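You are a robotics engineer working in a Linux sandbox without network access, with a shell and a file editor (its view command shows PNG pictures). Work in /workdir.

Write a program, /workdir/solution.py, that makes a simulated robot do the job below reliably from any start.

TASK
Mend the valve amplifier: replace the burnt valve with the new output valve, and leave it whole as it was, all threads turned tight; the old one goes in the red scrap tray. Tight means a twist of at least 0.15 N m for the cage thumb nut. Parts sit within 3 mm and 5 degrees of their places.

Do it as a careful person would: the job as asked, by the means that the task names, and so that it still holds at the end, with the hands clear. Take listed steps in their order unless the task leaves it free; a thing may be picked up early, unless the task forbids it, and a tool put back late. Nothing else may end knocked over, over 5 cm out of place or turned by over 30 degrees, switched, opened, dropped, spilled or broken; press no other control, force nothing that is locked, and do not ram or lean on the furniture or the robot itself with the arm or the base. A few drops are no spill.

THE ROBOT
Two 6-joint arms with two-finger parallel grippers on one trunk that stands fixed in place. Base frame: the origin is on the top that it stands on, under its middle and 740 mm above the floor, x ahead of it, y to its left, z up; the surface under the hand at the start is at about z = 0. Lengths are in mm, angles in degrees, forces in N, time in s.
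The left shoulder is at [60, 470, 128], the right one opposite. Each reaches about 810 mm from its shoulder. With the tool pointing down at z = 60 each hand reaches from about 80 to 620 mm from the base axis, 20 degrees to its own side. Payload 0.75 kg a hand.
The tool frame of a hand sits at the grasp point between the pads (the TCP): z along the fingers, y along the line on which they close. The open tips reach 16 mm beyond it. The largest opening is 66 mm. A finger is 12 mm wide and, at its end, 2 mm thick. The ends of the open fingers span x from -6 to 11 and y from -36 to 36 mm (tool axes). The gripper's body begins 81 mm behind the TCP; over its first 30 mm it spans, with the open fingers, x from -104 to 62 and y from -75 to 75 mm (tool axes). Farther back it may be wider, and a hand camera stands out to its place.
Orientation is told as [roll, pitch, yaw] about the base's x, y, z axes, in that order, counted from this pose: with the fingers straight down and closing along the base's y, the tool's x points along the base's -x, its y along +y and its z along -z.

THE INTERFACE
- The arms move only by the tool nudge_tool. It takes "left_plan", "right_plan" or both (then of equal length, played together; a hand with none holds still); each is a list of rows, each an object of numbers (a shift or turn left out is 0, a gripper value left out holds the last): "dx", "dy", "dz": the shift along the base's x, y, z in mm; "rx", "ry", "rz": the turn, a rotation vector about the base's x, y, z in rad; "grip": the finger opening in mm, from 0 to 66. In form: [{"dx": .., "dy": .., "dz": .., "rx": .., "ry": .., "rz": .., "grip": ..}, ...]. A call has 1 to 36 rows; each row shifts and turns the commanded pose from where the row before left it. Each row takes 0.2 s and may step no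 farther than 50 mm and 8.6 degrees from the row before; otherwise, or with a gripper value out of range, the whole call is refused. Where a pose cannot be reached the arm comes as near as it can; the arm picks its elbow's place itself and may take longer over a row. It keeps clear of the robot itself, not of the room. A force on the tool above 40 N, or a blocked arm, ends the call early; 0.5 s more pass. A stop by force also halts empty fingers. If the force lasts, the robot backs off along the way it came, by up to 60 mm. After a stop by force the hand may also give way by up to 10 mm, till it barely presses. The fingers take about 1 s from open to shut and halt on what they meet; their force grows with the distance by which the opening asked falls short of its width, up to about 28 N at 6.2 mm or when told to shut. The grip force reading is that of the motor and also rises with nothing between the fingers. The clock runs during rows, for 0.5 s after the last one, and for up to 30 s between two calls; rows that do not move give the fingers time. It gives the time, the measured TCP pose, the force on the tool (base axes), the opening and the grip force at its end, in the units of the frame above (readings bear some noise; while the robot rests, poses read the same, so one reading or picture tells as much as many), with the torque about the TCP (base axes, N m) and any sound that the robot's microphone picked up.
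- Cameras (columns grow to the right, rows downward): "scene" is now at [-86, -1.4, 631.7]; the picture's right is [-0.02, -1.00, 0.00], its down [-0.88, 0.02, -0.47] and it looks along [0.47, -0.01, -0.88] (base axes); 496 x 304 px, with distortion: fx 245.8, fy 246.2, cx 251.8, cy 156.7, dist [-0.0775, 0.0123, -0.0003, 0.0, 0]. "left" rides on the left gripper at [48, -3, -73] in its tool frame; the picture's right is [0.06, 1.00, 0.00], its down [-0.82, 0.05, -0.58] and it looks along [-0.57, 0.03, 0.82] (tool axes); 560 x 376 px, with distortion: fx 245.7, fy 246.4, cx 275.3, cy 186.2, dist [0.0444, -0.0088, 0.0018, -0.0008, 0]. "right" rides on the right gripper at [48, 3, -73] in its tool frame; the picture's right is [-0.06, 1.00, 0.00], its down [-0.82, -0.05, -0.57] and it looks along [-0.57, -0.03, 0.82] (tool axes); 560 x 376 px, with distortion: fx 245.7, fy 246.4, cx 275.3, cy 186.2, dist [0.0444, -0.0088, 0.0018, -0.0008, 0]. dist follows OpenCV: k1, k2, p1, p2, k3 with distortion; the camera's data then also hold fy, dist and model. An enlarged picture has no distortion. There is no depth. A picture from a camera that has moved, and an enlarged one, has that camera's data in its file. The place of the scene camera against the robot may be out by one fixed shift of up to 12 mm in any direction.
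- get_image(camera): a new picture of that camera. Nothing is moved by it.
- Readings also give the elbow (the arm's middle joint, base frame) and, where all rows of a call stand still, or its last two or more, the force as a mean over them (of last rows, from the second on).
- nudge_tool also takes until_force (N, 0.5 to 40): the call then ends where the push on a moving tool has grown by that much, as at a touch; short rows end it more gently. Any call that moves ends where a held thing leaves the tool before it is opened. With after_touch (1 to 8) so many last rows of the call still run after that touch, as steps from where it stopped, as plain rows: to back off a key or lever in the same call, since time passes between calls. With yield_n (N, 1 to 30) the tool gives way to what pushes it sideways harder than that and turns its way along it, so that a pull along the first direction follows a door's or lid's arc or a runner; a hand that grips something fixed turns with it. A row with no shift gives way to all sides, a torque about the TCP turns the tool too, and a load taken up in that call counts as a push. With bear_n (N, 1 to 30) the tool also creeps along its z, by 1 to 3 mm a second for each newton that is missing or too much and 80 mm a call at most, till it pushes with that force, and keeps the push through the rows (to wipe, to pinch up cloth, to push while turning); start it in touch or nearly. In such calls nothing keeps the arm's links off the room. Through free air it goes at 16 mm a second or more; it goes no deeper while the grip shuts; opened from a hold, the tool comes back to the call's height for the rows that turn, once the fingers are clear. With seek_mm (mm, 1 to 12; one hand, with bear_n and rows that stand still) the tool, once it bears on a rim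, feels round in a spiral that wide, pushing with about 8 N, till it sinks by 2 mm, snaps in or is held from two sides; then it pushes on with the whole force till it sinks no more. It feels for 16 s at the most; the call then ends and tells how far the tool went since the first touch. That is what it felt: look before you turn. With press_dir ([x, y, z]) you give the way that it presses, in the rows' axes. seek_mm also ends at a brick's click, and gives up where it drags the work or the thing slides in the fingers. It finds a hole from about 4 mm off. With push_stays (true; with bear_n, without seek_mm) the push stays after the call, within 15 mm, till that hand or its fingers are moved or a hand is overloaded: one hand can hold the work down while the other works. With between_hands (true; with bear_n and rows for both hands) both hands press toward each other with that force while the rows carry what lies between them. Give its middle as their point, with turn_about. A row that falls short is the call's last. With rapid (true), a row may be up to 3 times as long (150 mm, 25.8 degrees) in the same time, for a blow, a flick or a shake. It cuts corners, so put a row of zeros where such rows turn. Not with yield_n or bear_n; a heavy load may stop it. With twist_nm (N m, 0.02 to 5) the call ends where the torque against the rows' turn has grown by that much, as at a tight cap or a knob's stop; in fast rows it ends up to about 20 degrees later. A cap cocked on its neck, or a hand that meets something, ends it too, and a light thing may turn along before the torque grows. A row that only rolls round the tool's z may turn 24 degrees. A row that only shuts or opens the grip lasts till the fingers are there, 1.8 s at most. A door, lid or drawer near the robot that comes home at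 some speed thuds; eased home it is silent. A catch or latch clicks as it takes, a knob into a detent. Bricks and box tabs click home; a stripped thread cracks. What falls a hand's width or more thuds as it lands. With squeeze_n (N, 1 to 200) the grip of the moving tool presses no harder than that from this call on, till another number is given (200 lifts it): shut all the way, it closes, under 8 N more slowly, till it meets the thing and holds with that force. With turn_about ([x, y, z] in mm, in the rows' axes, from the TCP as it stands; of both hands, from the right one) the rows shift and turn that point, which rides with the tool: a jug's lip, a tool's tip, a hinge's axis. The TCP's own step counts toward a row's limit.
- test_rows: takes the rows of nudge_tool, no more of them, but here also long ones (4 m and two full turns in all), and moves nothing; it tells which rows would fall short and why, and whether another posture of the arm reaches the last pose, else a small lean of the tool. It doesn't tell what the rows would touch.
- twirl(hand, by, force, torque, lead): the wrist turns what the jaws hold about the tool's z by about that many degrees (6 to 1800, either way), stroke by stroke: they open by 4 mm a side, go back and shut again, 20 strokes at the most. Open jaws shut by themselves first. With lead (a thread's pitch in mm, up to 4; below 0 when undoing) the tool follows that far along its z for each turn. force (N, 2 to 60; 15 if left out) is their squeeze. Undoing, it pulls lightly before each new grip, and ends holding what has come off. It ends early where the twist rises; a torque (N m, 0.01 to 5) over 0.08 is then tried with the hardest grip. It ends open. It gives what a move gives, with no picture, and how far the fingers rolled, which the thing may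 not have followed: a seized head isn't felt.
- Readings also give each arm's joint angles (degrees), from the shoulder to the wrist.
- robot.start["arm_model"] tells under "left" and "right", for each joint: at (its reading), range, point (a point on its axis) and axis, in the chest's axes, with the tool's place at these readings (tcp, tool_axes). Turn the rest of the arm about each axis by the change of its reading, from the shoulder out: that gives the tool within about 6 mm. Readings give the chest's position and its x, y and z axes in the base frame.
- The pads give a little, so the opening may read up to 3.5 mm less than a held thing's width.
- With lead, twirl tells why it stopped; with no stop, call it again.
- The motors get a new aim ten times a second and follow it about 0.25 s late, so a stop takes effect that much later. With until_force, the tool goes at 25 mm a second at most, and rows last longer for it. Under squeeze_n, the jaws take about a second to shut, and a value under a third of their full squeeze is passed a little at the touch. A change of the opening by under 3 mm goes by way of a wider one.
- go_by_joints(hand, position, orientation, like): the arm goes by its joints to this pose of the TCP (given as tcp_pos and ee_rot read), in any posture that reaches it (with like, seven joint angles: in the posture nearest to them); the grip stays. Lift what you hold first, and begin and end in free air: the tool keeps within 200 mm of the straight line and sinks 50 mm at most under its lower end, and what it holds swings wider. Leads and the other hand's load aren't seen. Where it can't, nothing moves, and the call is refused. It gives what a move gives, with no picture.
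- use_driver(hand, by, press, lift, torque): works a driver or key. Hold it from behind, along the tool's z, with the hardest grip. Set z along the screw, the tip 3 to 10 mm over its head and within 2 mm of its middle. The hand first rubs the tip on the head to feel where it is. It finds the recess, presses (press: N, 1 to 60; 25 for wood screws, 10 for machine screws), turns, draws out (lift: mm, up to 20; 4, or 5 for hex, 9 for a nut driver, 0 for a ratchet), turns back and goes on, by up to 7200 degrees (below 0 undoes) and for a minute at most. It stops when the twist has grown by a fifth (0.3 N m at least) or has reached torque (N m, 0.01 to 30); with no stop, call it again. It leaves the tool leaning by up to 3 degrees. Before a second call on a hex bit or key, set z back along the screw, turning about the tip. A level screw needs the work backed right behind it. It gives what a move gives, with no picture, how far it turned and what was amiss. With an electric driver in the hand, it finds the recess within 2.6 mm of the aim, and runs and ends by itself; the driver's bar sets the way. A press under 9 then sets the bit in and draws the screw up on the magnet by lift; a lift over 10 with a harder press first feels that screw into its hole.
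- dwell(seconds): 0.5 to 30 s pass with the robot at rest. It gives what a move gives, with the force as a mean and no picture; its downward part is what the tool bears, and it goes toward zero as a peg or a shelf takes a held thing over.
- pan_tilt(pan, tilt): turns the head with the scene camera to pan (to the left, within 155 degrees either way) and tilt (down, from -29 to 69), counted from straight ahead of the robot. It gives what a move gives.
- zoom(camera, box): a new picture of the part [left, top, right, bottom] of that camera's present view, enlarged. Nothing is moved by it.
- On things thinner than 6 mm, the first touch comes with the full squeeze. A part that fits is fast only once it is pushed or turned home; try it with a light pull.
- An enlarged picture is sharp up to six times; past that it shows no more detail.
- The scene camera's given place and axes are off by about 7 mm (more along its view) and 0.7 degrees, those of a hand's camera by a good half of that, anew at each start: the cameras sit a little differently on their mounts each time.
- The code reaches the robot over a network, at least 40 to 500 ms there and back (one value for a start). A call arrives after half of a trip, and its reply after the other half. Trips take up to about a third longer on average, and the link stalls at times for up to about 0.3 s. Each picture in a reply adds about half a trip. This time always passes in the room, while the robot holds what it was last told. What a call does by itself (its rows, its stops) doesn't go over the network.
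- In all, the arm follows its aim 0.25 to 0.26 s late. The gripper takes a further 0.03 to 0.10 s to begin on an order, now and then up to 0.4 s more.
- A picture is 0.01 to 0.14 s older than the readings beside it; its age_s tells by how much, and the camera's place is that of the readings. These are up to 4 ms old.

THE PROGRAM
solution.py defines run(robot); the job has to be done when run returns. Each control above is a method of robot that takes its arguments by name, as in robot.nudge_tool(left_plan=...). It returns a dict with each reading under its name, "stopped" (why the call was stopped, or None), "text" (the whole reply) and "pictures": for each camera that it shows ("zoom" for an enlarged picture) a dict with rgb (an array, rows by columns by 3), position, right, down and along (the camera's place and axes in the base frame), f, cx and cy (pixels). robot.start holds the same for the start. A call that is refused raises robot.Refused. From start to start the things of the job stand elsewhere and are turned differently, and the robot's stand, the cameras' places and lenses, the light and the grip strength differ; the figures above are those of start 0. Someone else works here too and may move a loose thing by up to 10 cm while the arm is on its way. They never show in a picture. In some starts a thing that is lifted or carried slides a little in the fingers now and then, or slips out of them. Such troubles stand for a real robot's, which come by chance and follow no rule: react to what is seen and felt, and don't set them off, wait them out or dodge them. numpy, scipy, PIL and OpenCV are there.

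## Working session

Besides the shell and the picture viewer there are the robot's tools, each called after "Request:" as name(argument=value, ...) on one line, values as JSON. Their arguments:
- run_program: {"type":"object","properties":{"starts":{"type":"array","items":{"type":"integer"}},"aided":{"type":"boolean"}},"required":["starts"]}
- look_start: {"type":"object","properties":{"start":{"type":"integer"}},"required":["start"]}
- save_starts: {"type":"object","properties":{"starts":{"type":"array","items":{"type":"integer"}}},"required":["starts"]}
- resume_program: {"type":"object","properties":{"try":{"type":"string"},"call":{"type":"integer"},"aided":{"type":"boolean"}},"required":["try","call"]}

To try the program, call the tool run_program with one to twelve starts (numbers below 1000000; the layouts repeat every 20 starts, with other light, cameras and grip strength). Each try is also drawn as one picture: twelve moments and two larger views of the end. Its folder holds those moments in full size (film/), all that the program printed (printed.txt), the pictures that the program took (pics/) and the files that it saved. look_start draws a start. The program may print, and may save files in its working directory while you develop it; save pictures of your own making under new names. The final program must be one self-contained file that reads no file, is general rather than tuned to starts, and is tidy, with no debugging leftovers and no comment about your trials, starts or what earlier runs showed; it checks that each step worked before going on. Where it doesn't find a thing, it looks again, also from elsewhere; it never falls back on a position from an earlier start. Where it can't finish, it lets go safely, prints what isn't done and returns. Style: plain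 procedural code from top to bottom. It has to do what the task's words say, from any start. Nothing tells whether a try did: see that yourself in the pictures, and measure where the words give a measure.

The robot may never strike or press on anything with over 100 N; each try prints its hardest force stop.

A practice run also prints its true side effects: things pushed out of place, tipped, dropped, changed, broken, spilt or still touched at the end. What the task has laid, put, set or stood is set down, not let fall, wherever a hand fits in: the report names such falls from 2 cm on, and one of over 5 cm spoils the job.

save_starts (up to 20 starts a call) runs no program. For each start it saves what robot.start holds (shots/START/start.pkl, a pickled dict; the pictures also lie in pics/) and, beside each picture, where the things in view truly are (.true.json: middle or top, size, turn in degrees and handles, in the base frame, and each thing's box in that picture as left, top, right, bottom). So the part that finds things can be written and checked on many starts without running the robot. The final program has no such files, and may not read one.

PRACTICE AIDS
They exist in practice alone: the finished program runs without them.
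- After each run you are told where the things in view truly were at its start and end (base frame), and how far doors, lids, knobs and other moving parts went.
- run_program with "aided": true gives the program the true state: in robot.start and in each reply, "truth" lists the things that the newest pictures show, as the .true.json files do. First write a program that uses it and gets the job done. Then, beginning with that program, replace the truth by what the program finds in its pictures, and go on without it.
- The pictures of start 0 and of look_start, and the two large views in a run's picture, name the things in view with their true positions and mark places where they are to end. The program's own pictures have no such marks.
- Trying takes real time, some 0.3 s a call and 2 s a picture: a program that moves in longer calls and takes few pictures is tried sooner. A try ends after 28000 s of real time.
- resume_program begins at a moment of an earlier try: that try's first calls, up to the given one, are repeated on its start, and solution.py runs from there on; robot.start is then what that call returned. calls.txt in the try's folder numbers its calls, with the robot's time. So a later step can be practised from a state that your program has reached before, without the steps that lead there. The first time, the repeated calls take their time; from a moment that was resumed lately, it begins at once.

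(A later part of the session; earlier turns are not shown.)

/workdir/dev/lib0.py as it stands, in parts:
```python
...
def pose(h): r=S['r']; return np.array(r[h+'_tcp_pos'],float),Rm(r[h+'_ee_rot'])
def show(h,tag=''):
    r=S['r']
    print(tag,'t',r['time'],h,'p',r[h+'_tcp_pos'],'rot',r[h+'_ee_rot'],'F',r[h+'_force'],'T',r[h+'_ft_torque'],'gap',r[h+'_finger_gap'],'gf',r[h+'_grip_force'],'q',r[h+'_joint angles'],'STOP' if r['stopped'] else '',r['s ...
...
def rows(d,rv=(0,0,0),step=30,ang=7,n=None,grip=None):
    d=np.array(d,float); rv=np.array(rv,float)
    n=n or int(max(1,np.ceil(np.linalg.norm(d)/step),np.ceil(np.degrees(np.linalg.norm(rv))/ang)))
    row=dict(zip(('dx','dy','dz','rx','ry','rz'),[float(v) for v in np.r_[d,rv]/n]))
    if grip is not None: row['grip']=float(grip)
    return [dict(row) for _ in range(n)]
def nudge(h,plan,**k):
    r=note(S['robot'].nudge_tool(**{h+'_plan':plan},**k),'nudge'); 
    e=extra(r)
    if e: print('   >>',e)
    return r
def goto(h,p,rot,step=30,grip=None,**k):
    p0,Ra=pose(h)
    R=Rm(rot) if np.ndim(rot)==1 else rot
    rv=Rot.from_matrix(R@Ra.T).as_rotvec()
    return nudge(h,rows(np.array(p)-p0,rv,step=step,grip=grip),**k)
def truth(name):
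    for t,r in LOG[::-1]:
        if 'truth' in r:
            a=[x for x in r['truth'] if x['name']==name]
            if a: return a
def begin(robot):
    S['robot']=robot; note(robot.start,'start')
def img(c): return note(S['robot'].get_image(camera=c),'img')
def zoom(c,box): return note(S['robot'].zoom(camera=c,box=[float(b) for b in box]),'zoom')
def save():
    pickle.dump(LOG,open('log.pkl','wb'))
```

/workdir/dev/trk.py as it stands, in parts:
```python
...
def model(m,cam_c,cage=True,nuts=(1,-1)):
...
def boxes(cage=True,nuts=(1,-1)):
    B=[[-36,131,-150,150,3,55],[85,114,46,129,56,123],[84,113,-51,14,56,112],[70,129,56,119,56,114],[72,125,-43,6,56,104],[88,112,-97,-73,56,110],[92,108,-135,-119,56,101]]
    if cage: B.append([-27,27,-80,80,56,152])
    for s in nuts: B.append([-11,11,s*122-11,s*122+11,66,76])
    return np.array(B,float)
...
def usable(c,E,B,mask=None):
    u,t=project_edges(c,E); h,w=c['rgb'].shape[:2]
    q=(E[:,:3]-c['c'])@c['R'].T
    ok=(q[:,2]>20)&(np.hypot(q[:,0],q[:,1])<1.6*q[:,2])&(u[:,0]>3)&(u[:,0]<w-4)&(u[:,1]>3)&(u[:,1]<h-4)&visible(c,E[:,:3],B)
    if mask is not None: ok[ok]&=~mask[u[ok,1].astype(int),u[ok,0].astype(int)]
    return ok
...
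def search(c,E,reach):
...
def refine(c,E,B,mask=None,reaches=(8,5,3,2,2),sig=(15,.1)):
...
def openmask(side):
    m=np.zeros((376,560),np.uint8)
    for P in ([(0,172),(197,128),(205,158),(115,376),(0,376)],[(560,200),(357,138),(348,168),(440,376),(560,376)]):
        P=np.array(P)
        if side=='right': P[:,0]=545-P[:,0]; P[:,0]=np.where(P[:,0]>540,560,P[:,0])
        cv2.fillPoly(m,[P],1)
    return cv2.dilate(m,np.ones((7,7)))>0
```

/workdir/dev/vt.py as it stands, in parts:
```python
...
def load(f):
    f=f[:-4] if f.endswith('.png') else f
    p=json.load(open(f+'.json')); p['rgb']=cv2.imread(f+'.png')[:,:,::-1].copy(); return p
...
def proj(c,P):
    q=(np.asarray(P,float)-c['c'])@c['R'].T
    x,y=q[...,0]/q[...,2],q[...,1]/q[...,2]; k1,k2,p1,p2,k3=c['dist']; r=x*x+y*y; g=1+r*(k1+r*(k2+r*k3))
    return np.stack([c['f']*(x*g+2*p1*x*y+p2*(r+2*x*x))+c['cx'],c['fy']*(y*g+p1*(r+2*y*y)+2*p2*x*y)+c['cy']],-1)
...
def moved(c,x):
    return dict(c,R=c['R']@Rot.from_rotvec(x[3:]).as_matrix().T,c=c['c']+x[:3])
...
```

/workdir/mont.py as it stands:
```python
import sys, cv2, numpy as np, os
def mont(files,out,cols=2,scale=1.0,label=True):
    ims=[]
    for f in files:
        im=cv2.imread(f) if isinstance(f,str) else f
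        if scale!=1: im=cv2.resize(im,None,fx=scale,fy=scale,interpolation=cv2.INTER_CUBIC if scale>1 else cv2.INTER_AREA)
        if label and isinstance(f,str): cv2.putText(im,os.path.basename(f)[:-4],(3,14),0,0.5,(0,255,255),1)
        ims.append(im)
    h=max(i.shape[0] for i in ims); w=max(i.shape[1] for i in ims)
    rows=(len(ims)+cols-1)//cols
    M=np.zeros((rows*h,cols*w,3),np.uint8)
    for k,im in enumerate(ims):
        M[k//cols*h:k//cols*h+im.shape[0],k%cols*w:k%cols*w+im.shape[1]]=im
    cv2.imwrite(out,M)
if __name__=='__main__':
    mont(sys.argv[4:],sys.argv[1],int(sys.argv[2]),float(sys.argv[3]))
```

View /workdir/pics/m.png

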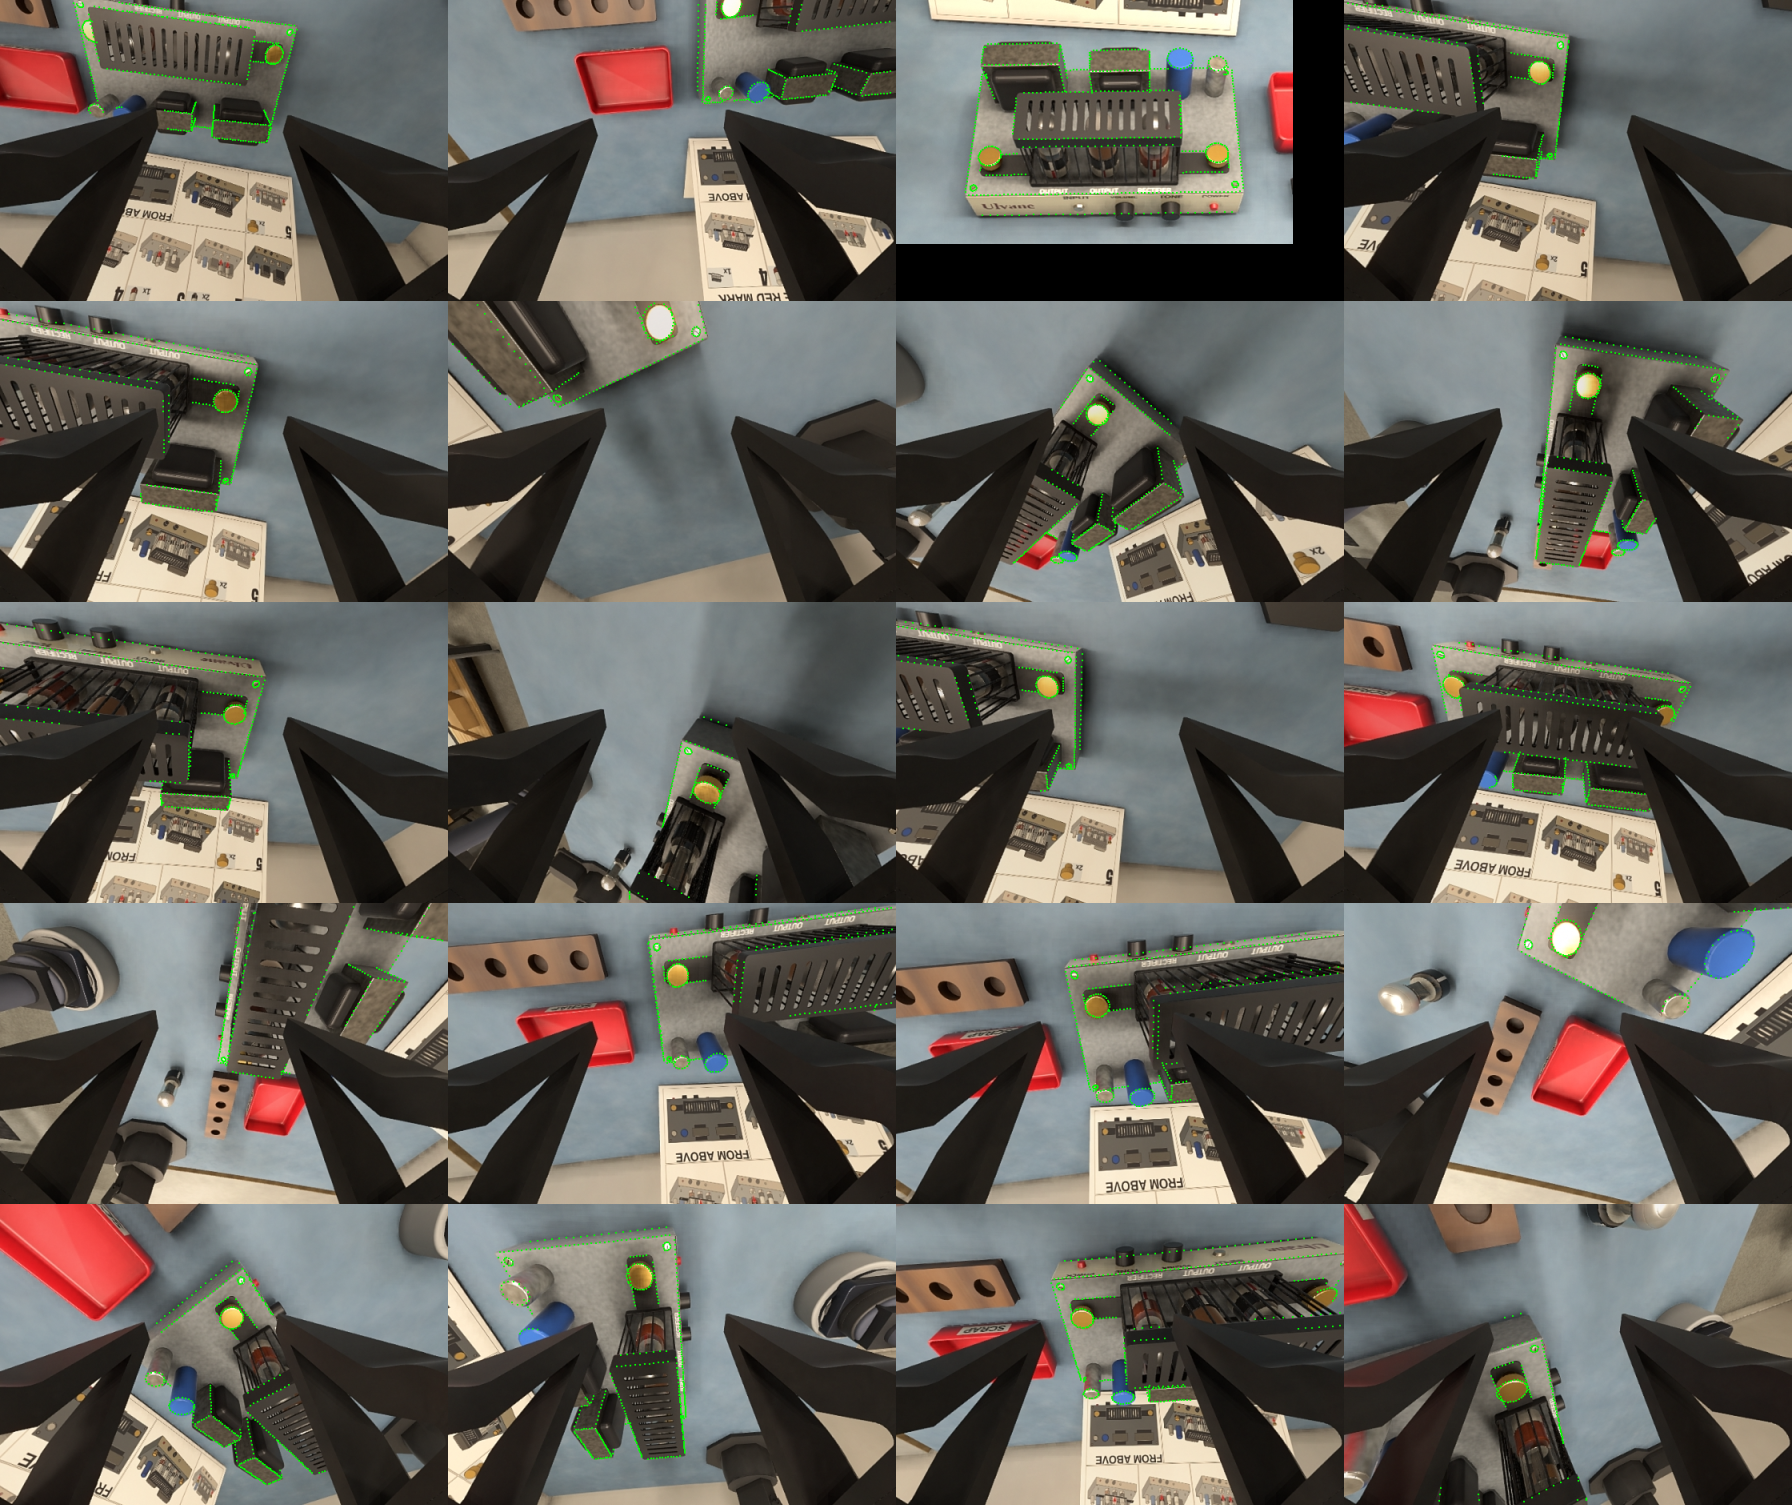

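```bash
cd /workdir; cat > dev/ba1.py <<'EOF'
import sys,time; sys.path.insert(0,'dev'); sys.path.insert(0,'.')
from trk import *
from mont import mont
res=pickle.load(open('dev/res1.pkl','rb'))
rng=np.random.default_rng(0)
B=boxes()
V=[]
for f,side,c,k,s in res:
    mask=openmask(side) if side!='zoom' else None
    E=model(M,c['c'])
    best=(k,s)
    for i in range(10):
        x=np.r_[rng.normal(0,5,3),0,0,0]
        k2=moved(k,x); tgt=np.array([20,0,80])+[0,np.clip(k['c'][1],-110,110),0]
        a=tgt-k['c'];b=tgt-k2['c']; rv=np.cross(a/np.linalg.norm(a),b/np.linalg.norm(b))
        k3,s3,_=refine(moved(k2,np.r_[0,0,0,rv]),E,B,mask)
        if s3>best[1]: best=(k3,s3)
    V.append([f,side,c,best[0],best[1],mask])
fixed=('hy','ns','nx','cx','sl','sw','shw','cz')
keys=[k for k in M if k not in fixed]
m=dict(M)
for it in range(4):
    E=model(m,None); data=[]
    for v in V:
        k,s,_=refine(v[3],E,B,v[5],reaches=(3,2)); v[3]=k; v[4]=s
        ok=usable(k,E,B,v[5]); q,n,w=search(k,E[ok],2); data.append((ok,q,n,w))
    dE=[(model(dict(m,**{k:m[k]+.1}),None)-E)[:,:3] for k in keys]
    H=np.eye(len(keys))*.3; g=np.zeros(len(keys))
    for v,(ok,q,n,w) in zip(V,data):
        c=v[3]; P=E[ok,:3]; r=((proj(c,P)-q)*n).sum(1)
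        Jm=np.stack([(((proj(c,P+d[ok])-q)*n).sum(1)-r)/.1 for d in dE],1)
        Jc=np.stack([(((proj(moved(c,np.eye(6)[j]*1e-4),P)-q)*n).sum(1)-r)/1e-4 for j in range(6)],1)
        W=w/(1+(r/.6)**2)**2
        A=Jc.T@(Jc*W[:,None]); C=Jm.T@(Jc*W[:,None]); Ai=np.linalg.inv(A+np.eye(6)*1e-3)
        H+=Jm.T@(Jm*W[:,None])-C@Ai@C.T; g+=Jm.T@(W*r)-C@Ai@(Jc.T@(W*r))
    d=-np.linalg.solve(H,g)
    for k,x in zip(keys,d): m[k]=round(float(m[k]+1.5*x),2)
    print(np.mean([v[4] for v in V]),m)
for v in V:
    print(v[0],round(v[4],2),v[3]['c']-v[2]['c'],np.degrees(Rot.from_matrix(v[3]['R'].T@v[2]['R']).as_rotvec()))
pickle.dump((V,m),open('dev/res2.pkl','wb'))
EOF
time python3 dev/ba1.py
```

```text
0.7066146609289744 {'xf': -35.92, 'xb': 131.93, 'hy': 150, 'ze': 54.88, 'zb': 2.95, 'sx': -27.81, 'sxb': 123.75, 'sy': 141.47, 'zs': 56.25, 'sr': 3.44, 'cw': 27.07, 'cl': 80.06, 'cz': 152, 'cz2': 137.5, 'sl': 11, 'sw': 17.4, 'shw': 2.3, 'fw': 13.19, 'fl': 136.2, 'fz': 57.33, 't1f': 85.04, 't1b': 114.25, 't1l': 129.71, 't1r': 46.11, 't1z': 123.15, 't2f': 84.22, 't2b': 113.79, 't2l': 14.6, 't2r': -51.13, 't2z': 111.34, 'bx': 100.27, 'by': -84.53, 'bz': 111.5, 'br': 14.27, 'gx': 100.2, 'gy': -126.94, 'gz': 102.15, 'gr': 10.11, 'nr': 11.95, 'nz': 76.4, 'ns': 122, 'nx': 0, 'cx': 0}
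0.7339003734432175 {'xf': -35.88, 'xb': 132.22, 'hy': 150, 'ze': 54.93, 'zb': 3.18, 'sx': -27.66, 'sxb': 123.9, 'sy': 141.39, 'zs': 56.17, 'sr': 3.42, 'cw': 27.1, 'cl': 80.11, 'cz': 152, 'cz2': 137.32, 'sl': 11, 'sw': 17.4, 'shw': 2.3, 'fw': 13.21, 'fl': 136.34, 'fz': 56.92, 't1f': 84.67, 't1b': 114.4, 't1l': 129.86, 't1r': 46.18, 't1z': 123.03, 't2f': 84.26, 't2b': 114.1, 't2l': 14.67, 't2r': -51.11, 't2z': 111.1, 'bx': 100.35, 'by': -84.38, 'bz': 111.51, 'br': 14.44, 'gx': 100.33, 'gy': -127.11, 'gz': 102.27, 'gr': 10.22, 'nr': 11.93, 'nz': 76.39, 'ns': 122, 'nx': 0, 'cx': 0}
0.7507379888956663 {'xf': -35.84, 'xb': 132.41, 'hy': 150, 'ze': 55.05, 'zb': 3.35, 'sx': -27.54, 'sxb': 124.03, 'sy': 141.32, 'zs': 56.1, 'sr': 3.43, 'cw': 27.12, 'cl': 80.13, 'cz': 152, 'cz2': 137.24, 'sl': 11, 'sw': 17.4, 'shw': 2.3, 'fw': 13.25, 'fl': 136.39, 'fz': 56.66, 't1f': 84.5, 't1b': 114.52, 't1l': 129.96, 't1r': 46.24, 't1z': 122.98, 't2f': 84.31, 't2b': 114.25, 't2l': 14.74, 't2r': -51.07, 't2z': 111.03, 'bx': 100.32, 'by': -84.31, 'bz': 111.64, 'br': 14.54, 'gx': 100.49, 'gy': -127.21, 'gz': 102.32, 'gr': 10.29, 'nr': 11.92, 'nz': 76.34, 'ns': 122, 'nx': 0, 'cx': 0}
0.758630641069316 {'xf': -35.78, 'xb': 132.46, 'hy': 150, 'ze': 55.17, 'zb': 3.43, 'sx': -27.47, 'sxb': 124.13, 'sy': 141.27, 'zs': 56.03, 'sr': 3.45, 'cw': 27.12, 'cl': 80.14, 'cz': 152, 'cz2': 137.17, 'sl': 11, 'sw': 17.4, 'shw': 2.3, 'fw': 13.28, 'fl': 136.4, 'fz': 56.51, 't1f': 84.45, 't1b': 114.53, 't1l': 130.01, 't1r': 46.3, 't1z': 123.02, 't2f': 84.34, 't2b': 114.31, 't2l': 14.8, 't2r': -51.04, 't2z': 111.04, 'bx': 100.26, 'by': -84.3, 'bz': 111.78, 'br': 14.58, 'gx': 100.58, 'gy': -127.25, 'gz': 102.36, 'gr': 10.32, 'nr': 11.92, 'nz': 76.29, 'ns': 122, 'nx': 0, 'cx': 0}
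runs/005_start0/pics/000_left.png 0.82 [0.66 1.07 7.51] [-1.91  2.65  2.89]
runs/005_start0/pics/000_right.png 0.81 [-7.29  9.31  1.5 ] [ 3.45  0.04 -1.1 ]
runs/005_start0/pics/006_zoom.png 0.82 [ 8.31  3.99 -2.06] [ 0.86  0.21 -0.35]
runs/005_start0/pics/008_left.png 0.81 [-2.76 -1.5   6.86] [-2.36  2.38  4.02]
runs/005_start0/pics/010_left.png 0.73 [-3.05 -2.57  6.42] [-2.    2.43  4.39]
runs/005_start0/pics/013_left.png 0.72 [ 2.46 -1.93  6.57] [-2.03  2.37  4.12]
runs/005_start0/pics/016_left.png 0.87 [-5.63  0.52  4.49] [-2.26  2.41  4.52]
runs/005_start0/pics/018_left.png 0.79 [-5.65  3.04  2.79] [-2.09  2.69  4.59]
runs/005_start0/pics/021_left.png 0.78 [-3.95 -4.38  6.08] [-1.44  2.76  4.55]
runs/005_start0/pics/023_left.png 0.77 [-6.67  5.65  1.49] [-3.    1.41  5.54]
runs/005_start0/pics/026_left.png 0.79 [-3.94 -3.34  7.22] [-2.02  2.23  4.16]
runs/005_start0/pics/028_left.png 0.75 [-1.63 -0.27  6.76] [-1.75  2.59  3.53]
runs/005_start0/pics/031_left.png 0.79 [-2.05  4.58  3.98] [-1.74  3.2   3.76]
runs/005_start0/pics/035_right.png 0.7 [-0.11  7.25  5.34] [ 4.1   2.82 -1.46]
runs/005_start0/pics/037_right.png 0.67 [-5.47 11.03  2.14] [ 3.22  1.56 -1.77]
runs/005_start0/pics/040_right.png 0.76 [0.69 7.46 4.27] [ 3.84  1.28 -1.85]
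runs/005_start0/pics/043_right.png 0.78 [-12.01   5.75  -0.84] [ 3.45  0.77 -2.05]
runs/005_start0/pics/045_right.png 0.76 [-12.23   2.49  -0.34] [ 3.23  1.09 -1.85]
runs/005_start0/pics/048_right.png 0.71 [-7.91 11.97  2.4 ] [ 3.21  2.07 -1.63]
runs/005_start0/pics/050_right.png 0.76 [-11.62   0.97  -1.62] [ 3.55  0.15 -3.19]
runs/005_start0/pics/053_right.png 0.66 [ 2.14 -2.31  5.55] [ 6.21  3.52 -1.31]
runs/005_start8/pics/000_left.png 0.75 [2.3  2.05 9.21] [-2.77  2.64 -0.93]
runs/005_start8/pics/000_right.png 0.72 [-6.03 13.41  0.73] [-1.05 -3.8  -4.12]
runs/005_start8/pics/006_zoom.png 0.83 [ 7.78  4.93 -8.64] [-0.06  0.01 -0.75]
runs/005_start8/pics/008_left.png 0.8 [-1.54 -1.36  8.65] [-2.86  2.91  0.72]
runs/005_start8/pics/010_left.png 0.75 [-1.77 -1.3   8.71] [-2.6   3.07  1.24]
runs/005_start8/pics/013_left.png 0.74 [2.89 2.71 8.34] [-2.84  3.2   0.96]
runs/005_start8/pics/015_left.png 0.87 [-7.28 -1.8   5.21] [-3.35  2.77  1.51]
runs/005_start8/pics/018_left.png 0.78 [-9.19  0.68  3.4 ] [-3.21  3.28  1.48]
runs/005_start8/pics/021_left.png 0.75 [-3.5  -4.95  7.95] [-0.76  3.54  1.55]
runs/005_start8/pics/023_left.png 0.67 [-7.13  0.29  1.91] [-4.95  2.38  2.99]
runs/005_start8/pics/026_left.png 0.77 [-3.37 -1.96  8.24] [-2.85  2.79  0.9 ]
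runs/005_start8/pics/028_left.png 0.72 [0.14 1.28 9.18] [-2.4   3.2   0.25]
runs/005_start8/pics/031_left.png 0.71 [-5.49  2.23  5.23] [-2.85  3.85  0.54]
runs/005_start8/pics/035_right.png 0.8 [-6.36 12.28  0.23] [-0.39 -4.02 -3.3 ]
runs/005_start8/pics/037_right.png 0.69 [-7.05 12.35 -0.56] [-0.06 -4.13 -3.03]
runs/005_start8/pics/039_right.png 0.71 [ 4.28 12.16  2.07] [-0.86 -3.73 -2.37]
runs/005_start8/pics/042_right.png 0.73 [-9.13  4.02  3.07] [-0.94 -3.6  -2.77]
runs/005_start8/pics/044_right.png 0.74 [-7.62 -0.17  5.18] [-0.85 -3.27 -2.84]
runs/005_start8/pics/047_right.png 0.74 [-7.12 13.71 -0.68] [ 1.14 -4.22 -2.85]
runs/005_start8/pics/049_right.png 0.76 [-6.27 -5.17  1.01] [-1.2  -3.3  -2.05]
runs/005_start8/pics/052_right.png 0.74 [-4.88 12.52  0.81] [-0.63 -3.95 -3.07]
real	0m9.614s
user	0m9.525s
sys	0m0.284s
```

```bash
cd /workdir; cat > dev/kin1.py <<'EOF'
import sys,time; sys.path.insert(0,'dev'); sys.path.insert(0,'.')
from trk import *
V,m=pickle.load(open('dev/res2.pkl','rb'))
R0=np.diag([-1.,1.,-1.])
def Rm(rpy): return Rot.from_euler('xyz',rpy,degrees=True).as_matrix()@R0
IDX=[0,1,3,4,5,6]
def axes(am,q):
    R=np.eye(3);t=np.zeros(3);A=[];P=[]
    for j in IDX:
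        a=R@np.array(am['axis'][j]); p=R@np.array(am['point'][j])+t; A.append(a/np.linalg.norm(a));P.append(p+[0,0,128])
        Rj=Rot.from_rotvec(A[-1]*np.radians(q[j]-am['at'][j])).as_matrix(); R=Rj@R; t=Rj@(t-p)+p
    return np.array(A),np.array(P),R@am['tcp']+t+[0,0,128]
for run,off in (('005_start0',(252,50,0)),('005_start8',(202,50,0))):
    L=pickle.load(open(f'runs/{run}/log.pkl','rb'))
    for side in ('left','right'):
        am=L[0][1]['arm_model'][side]; D=[]
        last=L[0][1]
        for tag,r in L:
            if 'left_tcp_pos' in r: last=r
            if side in r.get('pictures',{}):
                for v in V:
                    if run in v[0] and v[1]==side and np.allclose(v[2]['c']+off,r['pictures'][side]['position']) and np.array_equal(v[2]['rgb'],r['pictures'][side]['rgb']) and v[4]>.68:
                        D.append((v,last))
        J=[];y=[]
        for v,r in D:
            A,P,tcp=axes(am,r[side+'_joint angles']); Rt=Rm(r[side+'_ee_rot']); c=v[2]['c']+off
            print(v[0][-13:],tcp-r[side+'_tcp_pos'],Rt.T@(c-r[side+'_tcp_pos']), 'tcp err',v[3]['c']+v[3]['R'].T@v[2]['R']@(r[side+'_tcp_pos']-c)+off-r[side+'_tcp_pos'],'F',r[side+'_force'])
            Jq=np.vstack([np.cross(A,c-P).T*np.pi/180,A.T*3])
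            Jm=np.block([[Rt,np.zeros((3,3))],[np.zeros((3,3)),Rt*3]])
            Jb=np.vstack([np.c_[np.eye(3),np.cross(np.eye(3),c-P[0]).T*np.pi/180],np.c_[np.zeros((3,3)),np.eye(3)*3]])
            J.append(np.c_[Jq,Jm,Jb]); y.append(np.r_[v[3]['c']-v[2]['c'],3*np.degrees(Rot.from_matrix(v[3]['R'].T@v[2]['R']).as_rotvec())])
        J=np.vstack(J);y=np.concatenate(y)
        for name,S in (('q+mount',np.r_[[2]*6,[3]*3,[.4]*3,[1e-3]*6]),('all',np.r_[[2]*6,[3]*3,[.4]*3,[5]*3,[1]*3]),('all+rot',np.r_[[2]*6,[3]*3,[3]*3,[5]*3,[1]*3])):
            x=np.linalg.solve(J.T@J+np.diag(.5/S**2),J.T@y); r=(y-J@x).reshape(-1,6)/[1,1,1,3,3,3]
            print(run,side,name,x,'rms',r.std(0))
        print(r)
EOF
python3 dev/kin1.py
```

```text
/000_left.png [-0.07  0.18 -0.04] [ 47.29  -2.77 -73.99] tcp err [-3.03  0.8   5.32] F [-0.2, 0.3, 0.1]
/008_left.png [-0.16  0.03  0.44] [ 47.2   -3.11 -74.06] tcp err [-6.14 -1.41  4.82] F [-3.7, 5.4, -3.7]
/010_left.png [-0.22 -0.1   0.26] [ 47.35  -3.17 -73.06] tcp err [-6.4  -1.59  4.35] F [0.8, 0.1, 2.9]
/013_left.png [-0.48 -0.14  0.13] [ 47.21  -2.26 -73.97] tcp err [-3.67 -3.27  4.31] F [4.6, -5.3, 1.4]
/016_left.png [-0.09  0.15  0.12] [ 48.1   -2.43 -73.81] tcp err [-5.65 -0.49  5.02] F [3.7, -3.9, 0.0]
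/018_left.png [ 0.37  0.42 -0.09] [ 48.13  -2.42 -73.99] tcp err [-5.15  0.49  4.51] F [-2.5, 5.8, -2.7]
/021_left.png [-0.05 -0.12  0.27] [ 47.    -2.85 -74.09] tcp err [-7.6  -1.42  3.12] F [-1.2, 6.9, -2.7]
/023_left.png [ 0.14 -0.04  0.07] [ 48.26  -2.39 -73.64] tcp err [-3.4  -0.1   4.72] F [-3.2, 1.1, -0.5]
/026_left.png [ 0.02  0.35 -0.11] [ 47.03  -2.65 -73.91] tcp err [-7.2  -2.74  5.32] F [1.0, 0.4, -4.6]
/028_left.png [ 0.15  0.02 -0.05] [ 46.89  -3.75 -74.24] tcp err [-5.31  0.26  4.55] F [-2.6, 8.3, -3.4]
/031_left.png [0.14 0.05 0.27] [ 47.95  -2.39 -73.75] tcp err [-2.98  2.33  5.47] F [-3.1, 6.6, -3.6]
005_start0 left q+mount [-1.44 -0.57  0.41  3.61 -0.16  2.43  2.45 -1.32 -2.74 -0.16 -0.37 -0.09 -0.    0.    0.   -0.   -0.    0.  ] rms [0.94 1.42 1.24 0.37 0.2  0.16]
005_start0 left all [-1.55  1.17 -0.61  3.04 -0.3   1.98  2.36 -1.11 -0.58 -0.21 -0.29 -0.08 -8.13  0.99  3.65 -0.88  0.11  0.39] rms [0.62 1.01 0.94 0.33 0.25 0.17]
005_start0 left all+rot [-1.54  1.16 -0.61  3.04 -0.3   0.92  2.31 -1.98 -0.55 -0.22 -0.31 -1.15 -8.09  1.04  3.73 -0.87  0.13  0.38] rms [0.61 1.01 0.93 0.33 0.25 0.17]
[[ 0.33  0.07  1.47 -0.09  0.27 -0.04]
 [ 0.31  0.47  0.15 -0.16 -0.03 -0.02]
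 [-0.09  0.24 -0.69 -0.04 -0.16  0.03]
 [ 0.5  -0.29 -0.28  0.15 -0.24 -0.34]
 [ 0.69 -1.13  0.49  0.38  0.15  0.09]
 [-0.08 -1.09 -0.03  0.47  0.11  0.17]
 [ 0.32 -0.95  0.28  0.27  0.08  0.18]
 [-0.68  2.35 -2.4  -0.74 -0.55  0.29]
 [ 0.28 -0.68  0.38  0.29 -0.08  0.08]
 [-1.58  1.24 -0.06 -0.24 -0.14 -0.18]
 [-0.16 -0.21  0.75  0.24  0.4   0.06]]
000_right.png [ 0.21 -0.35 -0.28] [ 48.09   2.14 -73.45] tcp err [-7.36 12.86  1.39] F [-1.0, 0.2, 0.4]
035_right.png [-0.04 -0.02  0.31] [ 47.84   2.6  -73.78] tcp err [-3.81 11.43  3.  ] F [-1.8, -7.1, -3.2]
040_right.png [-0.07 -0.16 -0.49] [ 46.78   2.07 -73.31] tcp err [-2.28 11.74  1.06] F [3.9, 8.4, 2.7]
043_right.png [ 0.21 -0.08  0.23] [ 48.77   2.84 -73.66] tcp err [-11.59   9.39   1.22] F [2.0, 3.1, -0.8]
045_right.png [ 0.21  0.19 -0.54] [ 48.07   2.67 -73.09] tcp err [-11.96   6.45   2.48] F [-3.1, -7.9, -3.6]
048_right.png [ 0.4  -0.33 -0.33] [ 47.8    2.19 -74.18] tcp err [-10.33  13.92   0.12] F [-0.2, -8.5, -2.6]
050_right.png [0.13 0.1  0.02] [ 48.36   2.7  -72.78] tcp err [-8.94  6.34  1.61] F [-1.2, 0.6, 3.1]
005_start0 right q+mount [-0.22 -1.2   1.11  3.01 -2.77  1.54  1.28  5.61  1.24  0.33  0.22 -0.05 -0.   -0.   -0.    0.   -0.   -0.  ] rms [2.4  1.67 1.55 0.35 0.55 0.14]
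005_start0 right all [ -1.36  -0.89   0.36   2.53  -2.93   0.14   0.89   5.81  -4.93   0.22   0.29  -0.11 -14.08   1.24  -3.16  -0.4    0.61  -0.34] rms [2.16 1.26 1.29 0.26 0.56 0.13]
005_start0 right all+rot [ -1.39  -0.87   0.36   2.54  -2.95   1.63   0.96   4.56  -5.02   0.24   0.31  -1.64 -14.27   1.32  -3.22  -0.39   0.6   -0.35] rms [2.15 1.25 1.29 0.26 0.56 0.13]
[[-1.7   1.36  0.05 -0.15 -0.5  -0.07]
 [ 5.07 -2.41  2.45  0.48  1.27  0.13]
 [-0.64  0.68 -0.29 -0.19 -0.13  0.1 ]
 [-0.46  0.08 -0.27 -0.03 -0.23 -0.06]
 [-0.59  0.61  0.73 -0.28 -0.06  0.03]
 [-1.66  0.95 -0.57 -0.1  -0.49 -0.28]
 [-0.3  -1.25 -2.16  0.28  0.08  0.06]]
/000_left.png [-0.17 -0.18  0.18] [ 47.55  -3.29 -74.19] tcp err [-1.15 -2.34  7.01] F [0.0, 0.6, -0.9]
/008_left.png [-0.1  -0.14  0.15] [ 47.34  -3.99 -73.62] tcp err [-5.37 -4.51  6.2 ] F [-3.5, 5.4, -4.8]
/010_left.png [-0.21  0.15  0.47] [ 47.41  -3.74 -73.35] tcp err [-5.78 -3.66  6.14] F [1.1, -1.6, 2.8]
/013_left.png [ 0.06 -0.07  0.38] [ 48.1   -3.25 -74.02] tcp err [-2.02 -0.68  5.16] F [3.3, -5.6, 2.2]
/015_left.png [-0.13  0.23 -0.46] [ 47.23  -2.78 -73.76] tcp err [-9.86 -5.56  6.37] F [3.0, -3.6, -0.1]
/018_left.png [-0.1   0.2  -0.52] [ 47.13  -2.18 -74.  ] tcp err [-12.08  -3.39   6.15] F [-2.0, 5.5, -1.9]
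/021_left.png [-0.27 -0.   -0.25] [ 47.32  -3.65 -73.95] tcp err [-7.7  -4.25  4.28] F [-0.2, 6.9, -2.8]
/026_left.png [-0.04 -0.03  0.32] [ 47.19  -3.47 -74.79] tcp err [-7.13 -5.06  5.91] F [-0.6, 2.4, -4.3]
/028_left.png [-0.06 -0.28 -0.1 ] [ 47.48  -3.7  -74.19] tcp err [-4.08 -1.68  6.53] F [-2.1, 9.8, -4.6]
/031_left.png [-0.17  0.03  0.24] [ 47.17  -2.45 -73.93] tcp err [-9.97 -1.45  7.74] F [-2.4, 10.1, -4.8]
005_start8 left q+mount [-1.34 -1.19  0.5   4.35 -0.25 -0.56 -1.81 -3.98 -1.23 -0.12 -0.51  0.08 -0.    0.   -0.   -0.   -0.    0.  ] rms [1.11 1.5  1.1  0.28 0.12 0.19]
005_start8 left all [-1.27  0.61 -0.4   4.12 -0.45 -0.79 -2.08 -4.4  -2.79 -0.18 -0.45  0.09 -4.53  3.72 -0.43 -0.86 -0.14  0.32] rms [0.39 1.24 0.39 0.27 0.11 0.19]
005_start8 left all+rot [-1.28  0.61 -0.4   4.14 -0.44  0.53 -2.02 -3.31 -2.8  -0.19 -0.48  1.42 -4.56  3.7  -0.44 -0.86 -0.14  0.32] rms [0.4  1.24 0.39 0.27 0.11 0.19]
[[ 0.06 -1.23  0.73 -0.03  0.04  0.03]
 [ 0.44  0.43  0.16 -0.05 -0.03 -0.05]
 [-0.2   0.95 -0.26 -0.19 -0.03  0.03]
 [ 0.62  0.75 -0.66 -0.11  0.07 -0.41]
 [ 0.11  0.11  0.26  0.14 -0.1   0.16]
 [ 0.02 -0.29 -0.26  0.06 -0.02  0.16]
 [-0.3  -2.97  0.3   0.66  0.13  0.25]
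 [-0.38  0.52  0.08  0.05 -0.12  0.09]
 [-0.78  1.76 -0.49 -0.41 -0.11 -0.21]
 [ 0.32  0.04  0.13 -0.17  0.24  0.09]]
000_right.png [-0.33 -0.3   0.19] [ 48.27   3.05 -73.68] tcp err [-1.68  8.52  4.13] F [-0.2, -0.3, 0.6]
035_right.png [-0.1   0.28  0.28] [ 47.98   4.04 -73.87] tcp err [-1.65  8.86  3.83] F [-2.4, -7.0, -4.0]
037_right.png [-0.31  0.26 -0.16] [ 48.25   3.64 -72.99] tcp err [-2.2   9.56  3.16] F [0.0, -0.7, 2.7]
039_right.png [ 0.17 -0.31  0.03] [ 47.66   3.16 -73.67] tcp err [ 7.05 10.13  4.24] F [2.4, 8.0, 2.0]
042_right.png [-0.21  0.02  0.12] [ 47.48   3.54 -73.74] tcp err [-2.7   1.44  4.25] F [1.4, 3.5, -1.7]
044_right.png [-0.57  0.12  0.12] [ 46.76   3.54 -74.26] tcp err [-1.08 -1.54  4.8 ] F [-3.1, -7.1, -2.6]
047_right.png [-0.03 -0.12  0.03] [ 47.97   4.02 -74.02] tcp err [-2.93 11.78  3.86] F [-0.9, -7.7, -1.7]
049_right.png [-0.32 -0.09 -0.29] [ 47.65   3.74 -73.28] tcp err [-0.48 -5.97 -1.11] F [-1.6, 0.7, 1.7]
052_right.png [0.03 0.13 0.16] [ 48.49   3.49 -73.56] tcp err [-0.23  9.04  4.34] F [0.0, -3.4, -3.6]
005_start8 right q+mount [ 1.32  0.41 -0.59 -3.44 -0.64  4.31  5.94  5.69 -2.97 -0.01 -0.4   0.1  -0.    0.    0.   -0.   -0.    0.  ] rms [0.54 1.02 1.43 0.48 0.15 0.13]
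005_start8 right all [-0.04  1.16 -0.23 -3.41 -1.24  2.98  5.72  5.11 -3.99 -0.13 -0.25  0.06 -8.56  2.74  2.89  0.36 -0.38 -0.01] rms [0.63 0.68 1.31 0.37 0.15 0.15]
005_start8 right all+rot [-0.03  1.14 -0.23 -3.41 -1.23  2.21  5.68  5.76 -3.95 -0.14 -0.27  0.85 -8.46  2.71  2.92  0.34 -0.37 -0.01] rms [0.63 0.68 1.32 0.37 0.14 0.15]
[[-0.45  0.99  0.18 -0.12 -0.12 -0.07]
 [-0.49 -0.2   0.01  0.04 -0.07 -0.11]
 [-1.03 -0.28 -0.46  0.11 -0.17 -0.13]
 [ 0.93 -0.34  0.8   0.06  0.19  0.29]
 [ 0.17  0.71  0.73 -0.38  0.13 -0.01]
 [ 0.1   0.67  1.95 -0.58  0.25  0.05]
 [-0.06 -0.22 -0.11  0.22 -0.08 -0.27]
 [-0.34 -1.4  -3.22  0.81 -0.1   0.07]
 [ 1.01  0.12  0.17 -0.15  0.04 -0.05]]
```

```bash
cd /workdir; cat >> dev/lib0.py <<'EOF'
def extra(r):
    return ' / '.join(l for l in r['text'].split('\n') if not l.startswith(('left_','right_','chest','head pan','time:')) and 'joints allow' not in l)
EOF
cat > dev/e3.py <<'EOF'
def run(robot):
    begin(robot)
    c=np.array(truth('burnt valve')[0]['centre'])*[1,1,0]
    goto('left',[250,330,280],[0,0,0]); goto('right',[250,-330,280],[0,0,0])
    for h,s in (('left',1),('right',-1)):
        goto(h,c+[30,100*s,250],[0,0,-100*s])
        for k in range(6):
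            p,R=pose(h)
            if k: nudge(h,rows([0,0,0],R[:,2]*np.radians(-40*s)))
            show(h); img(h)
        goto(h,[250,330*s,200],[0,20,0])
        for g in (66,48,32,16,0):
            nudge(h,rows([0,0,0],n=4,grip=g)); show(h); img(h)
            if g in (66,32): zoom(h,[160,100,400,261])
        goto(h,[250,330*s,280],[0,0,0],grip=66)
    save()
EOF
cat dev/lib0.py dev/e3.py > solution.py
```

```text
(no output)
```

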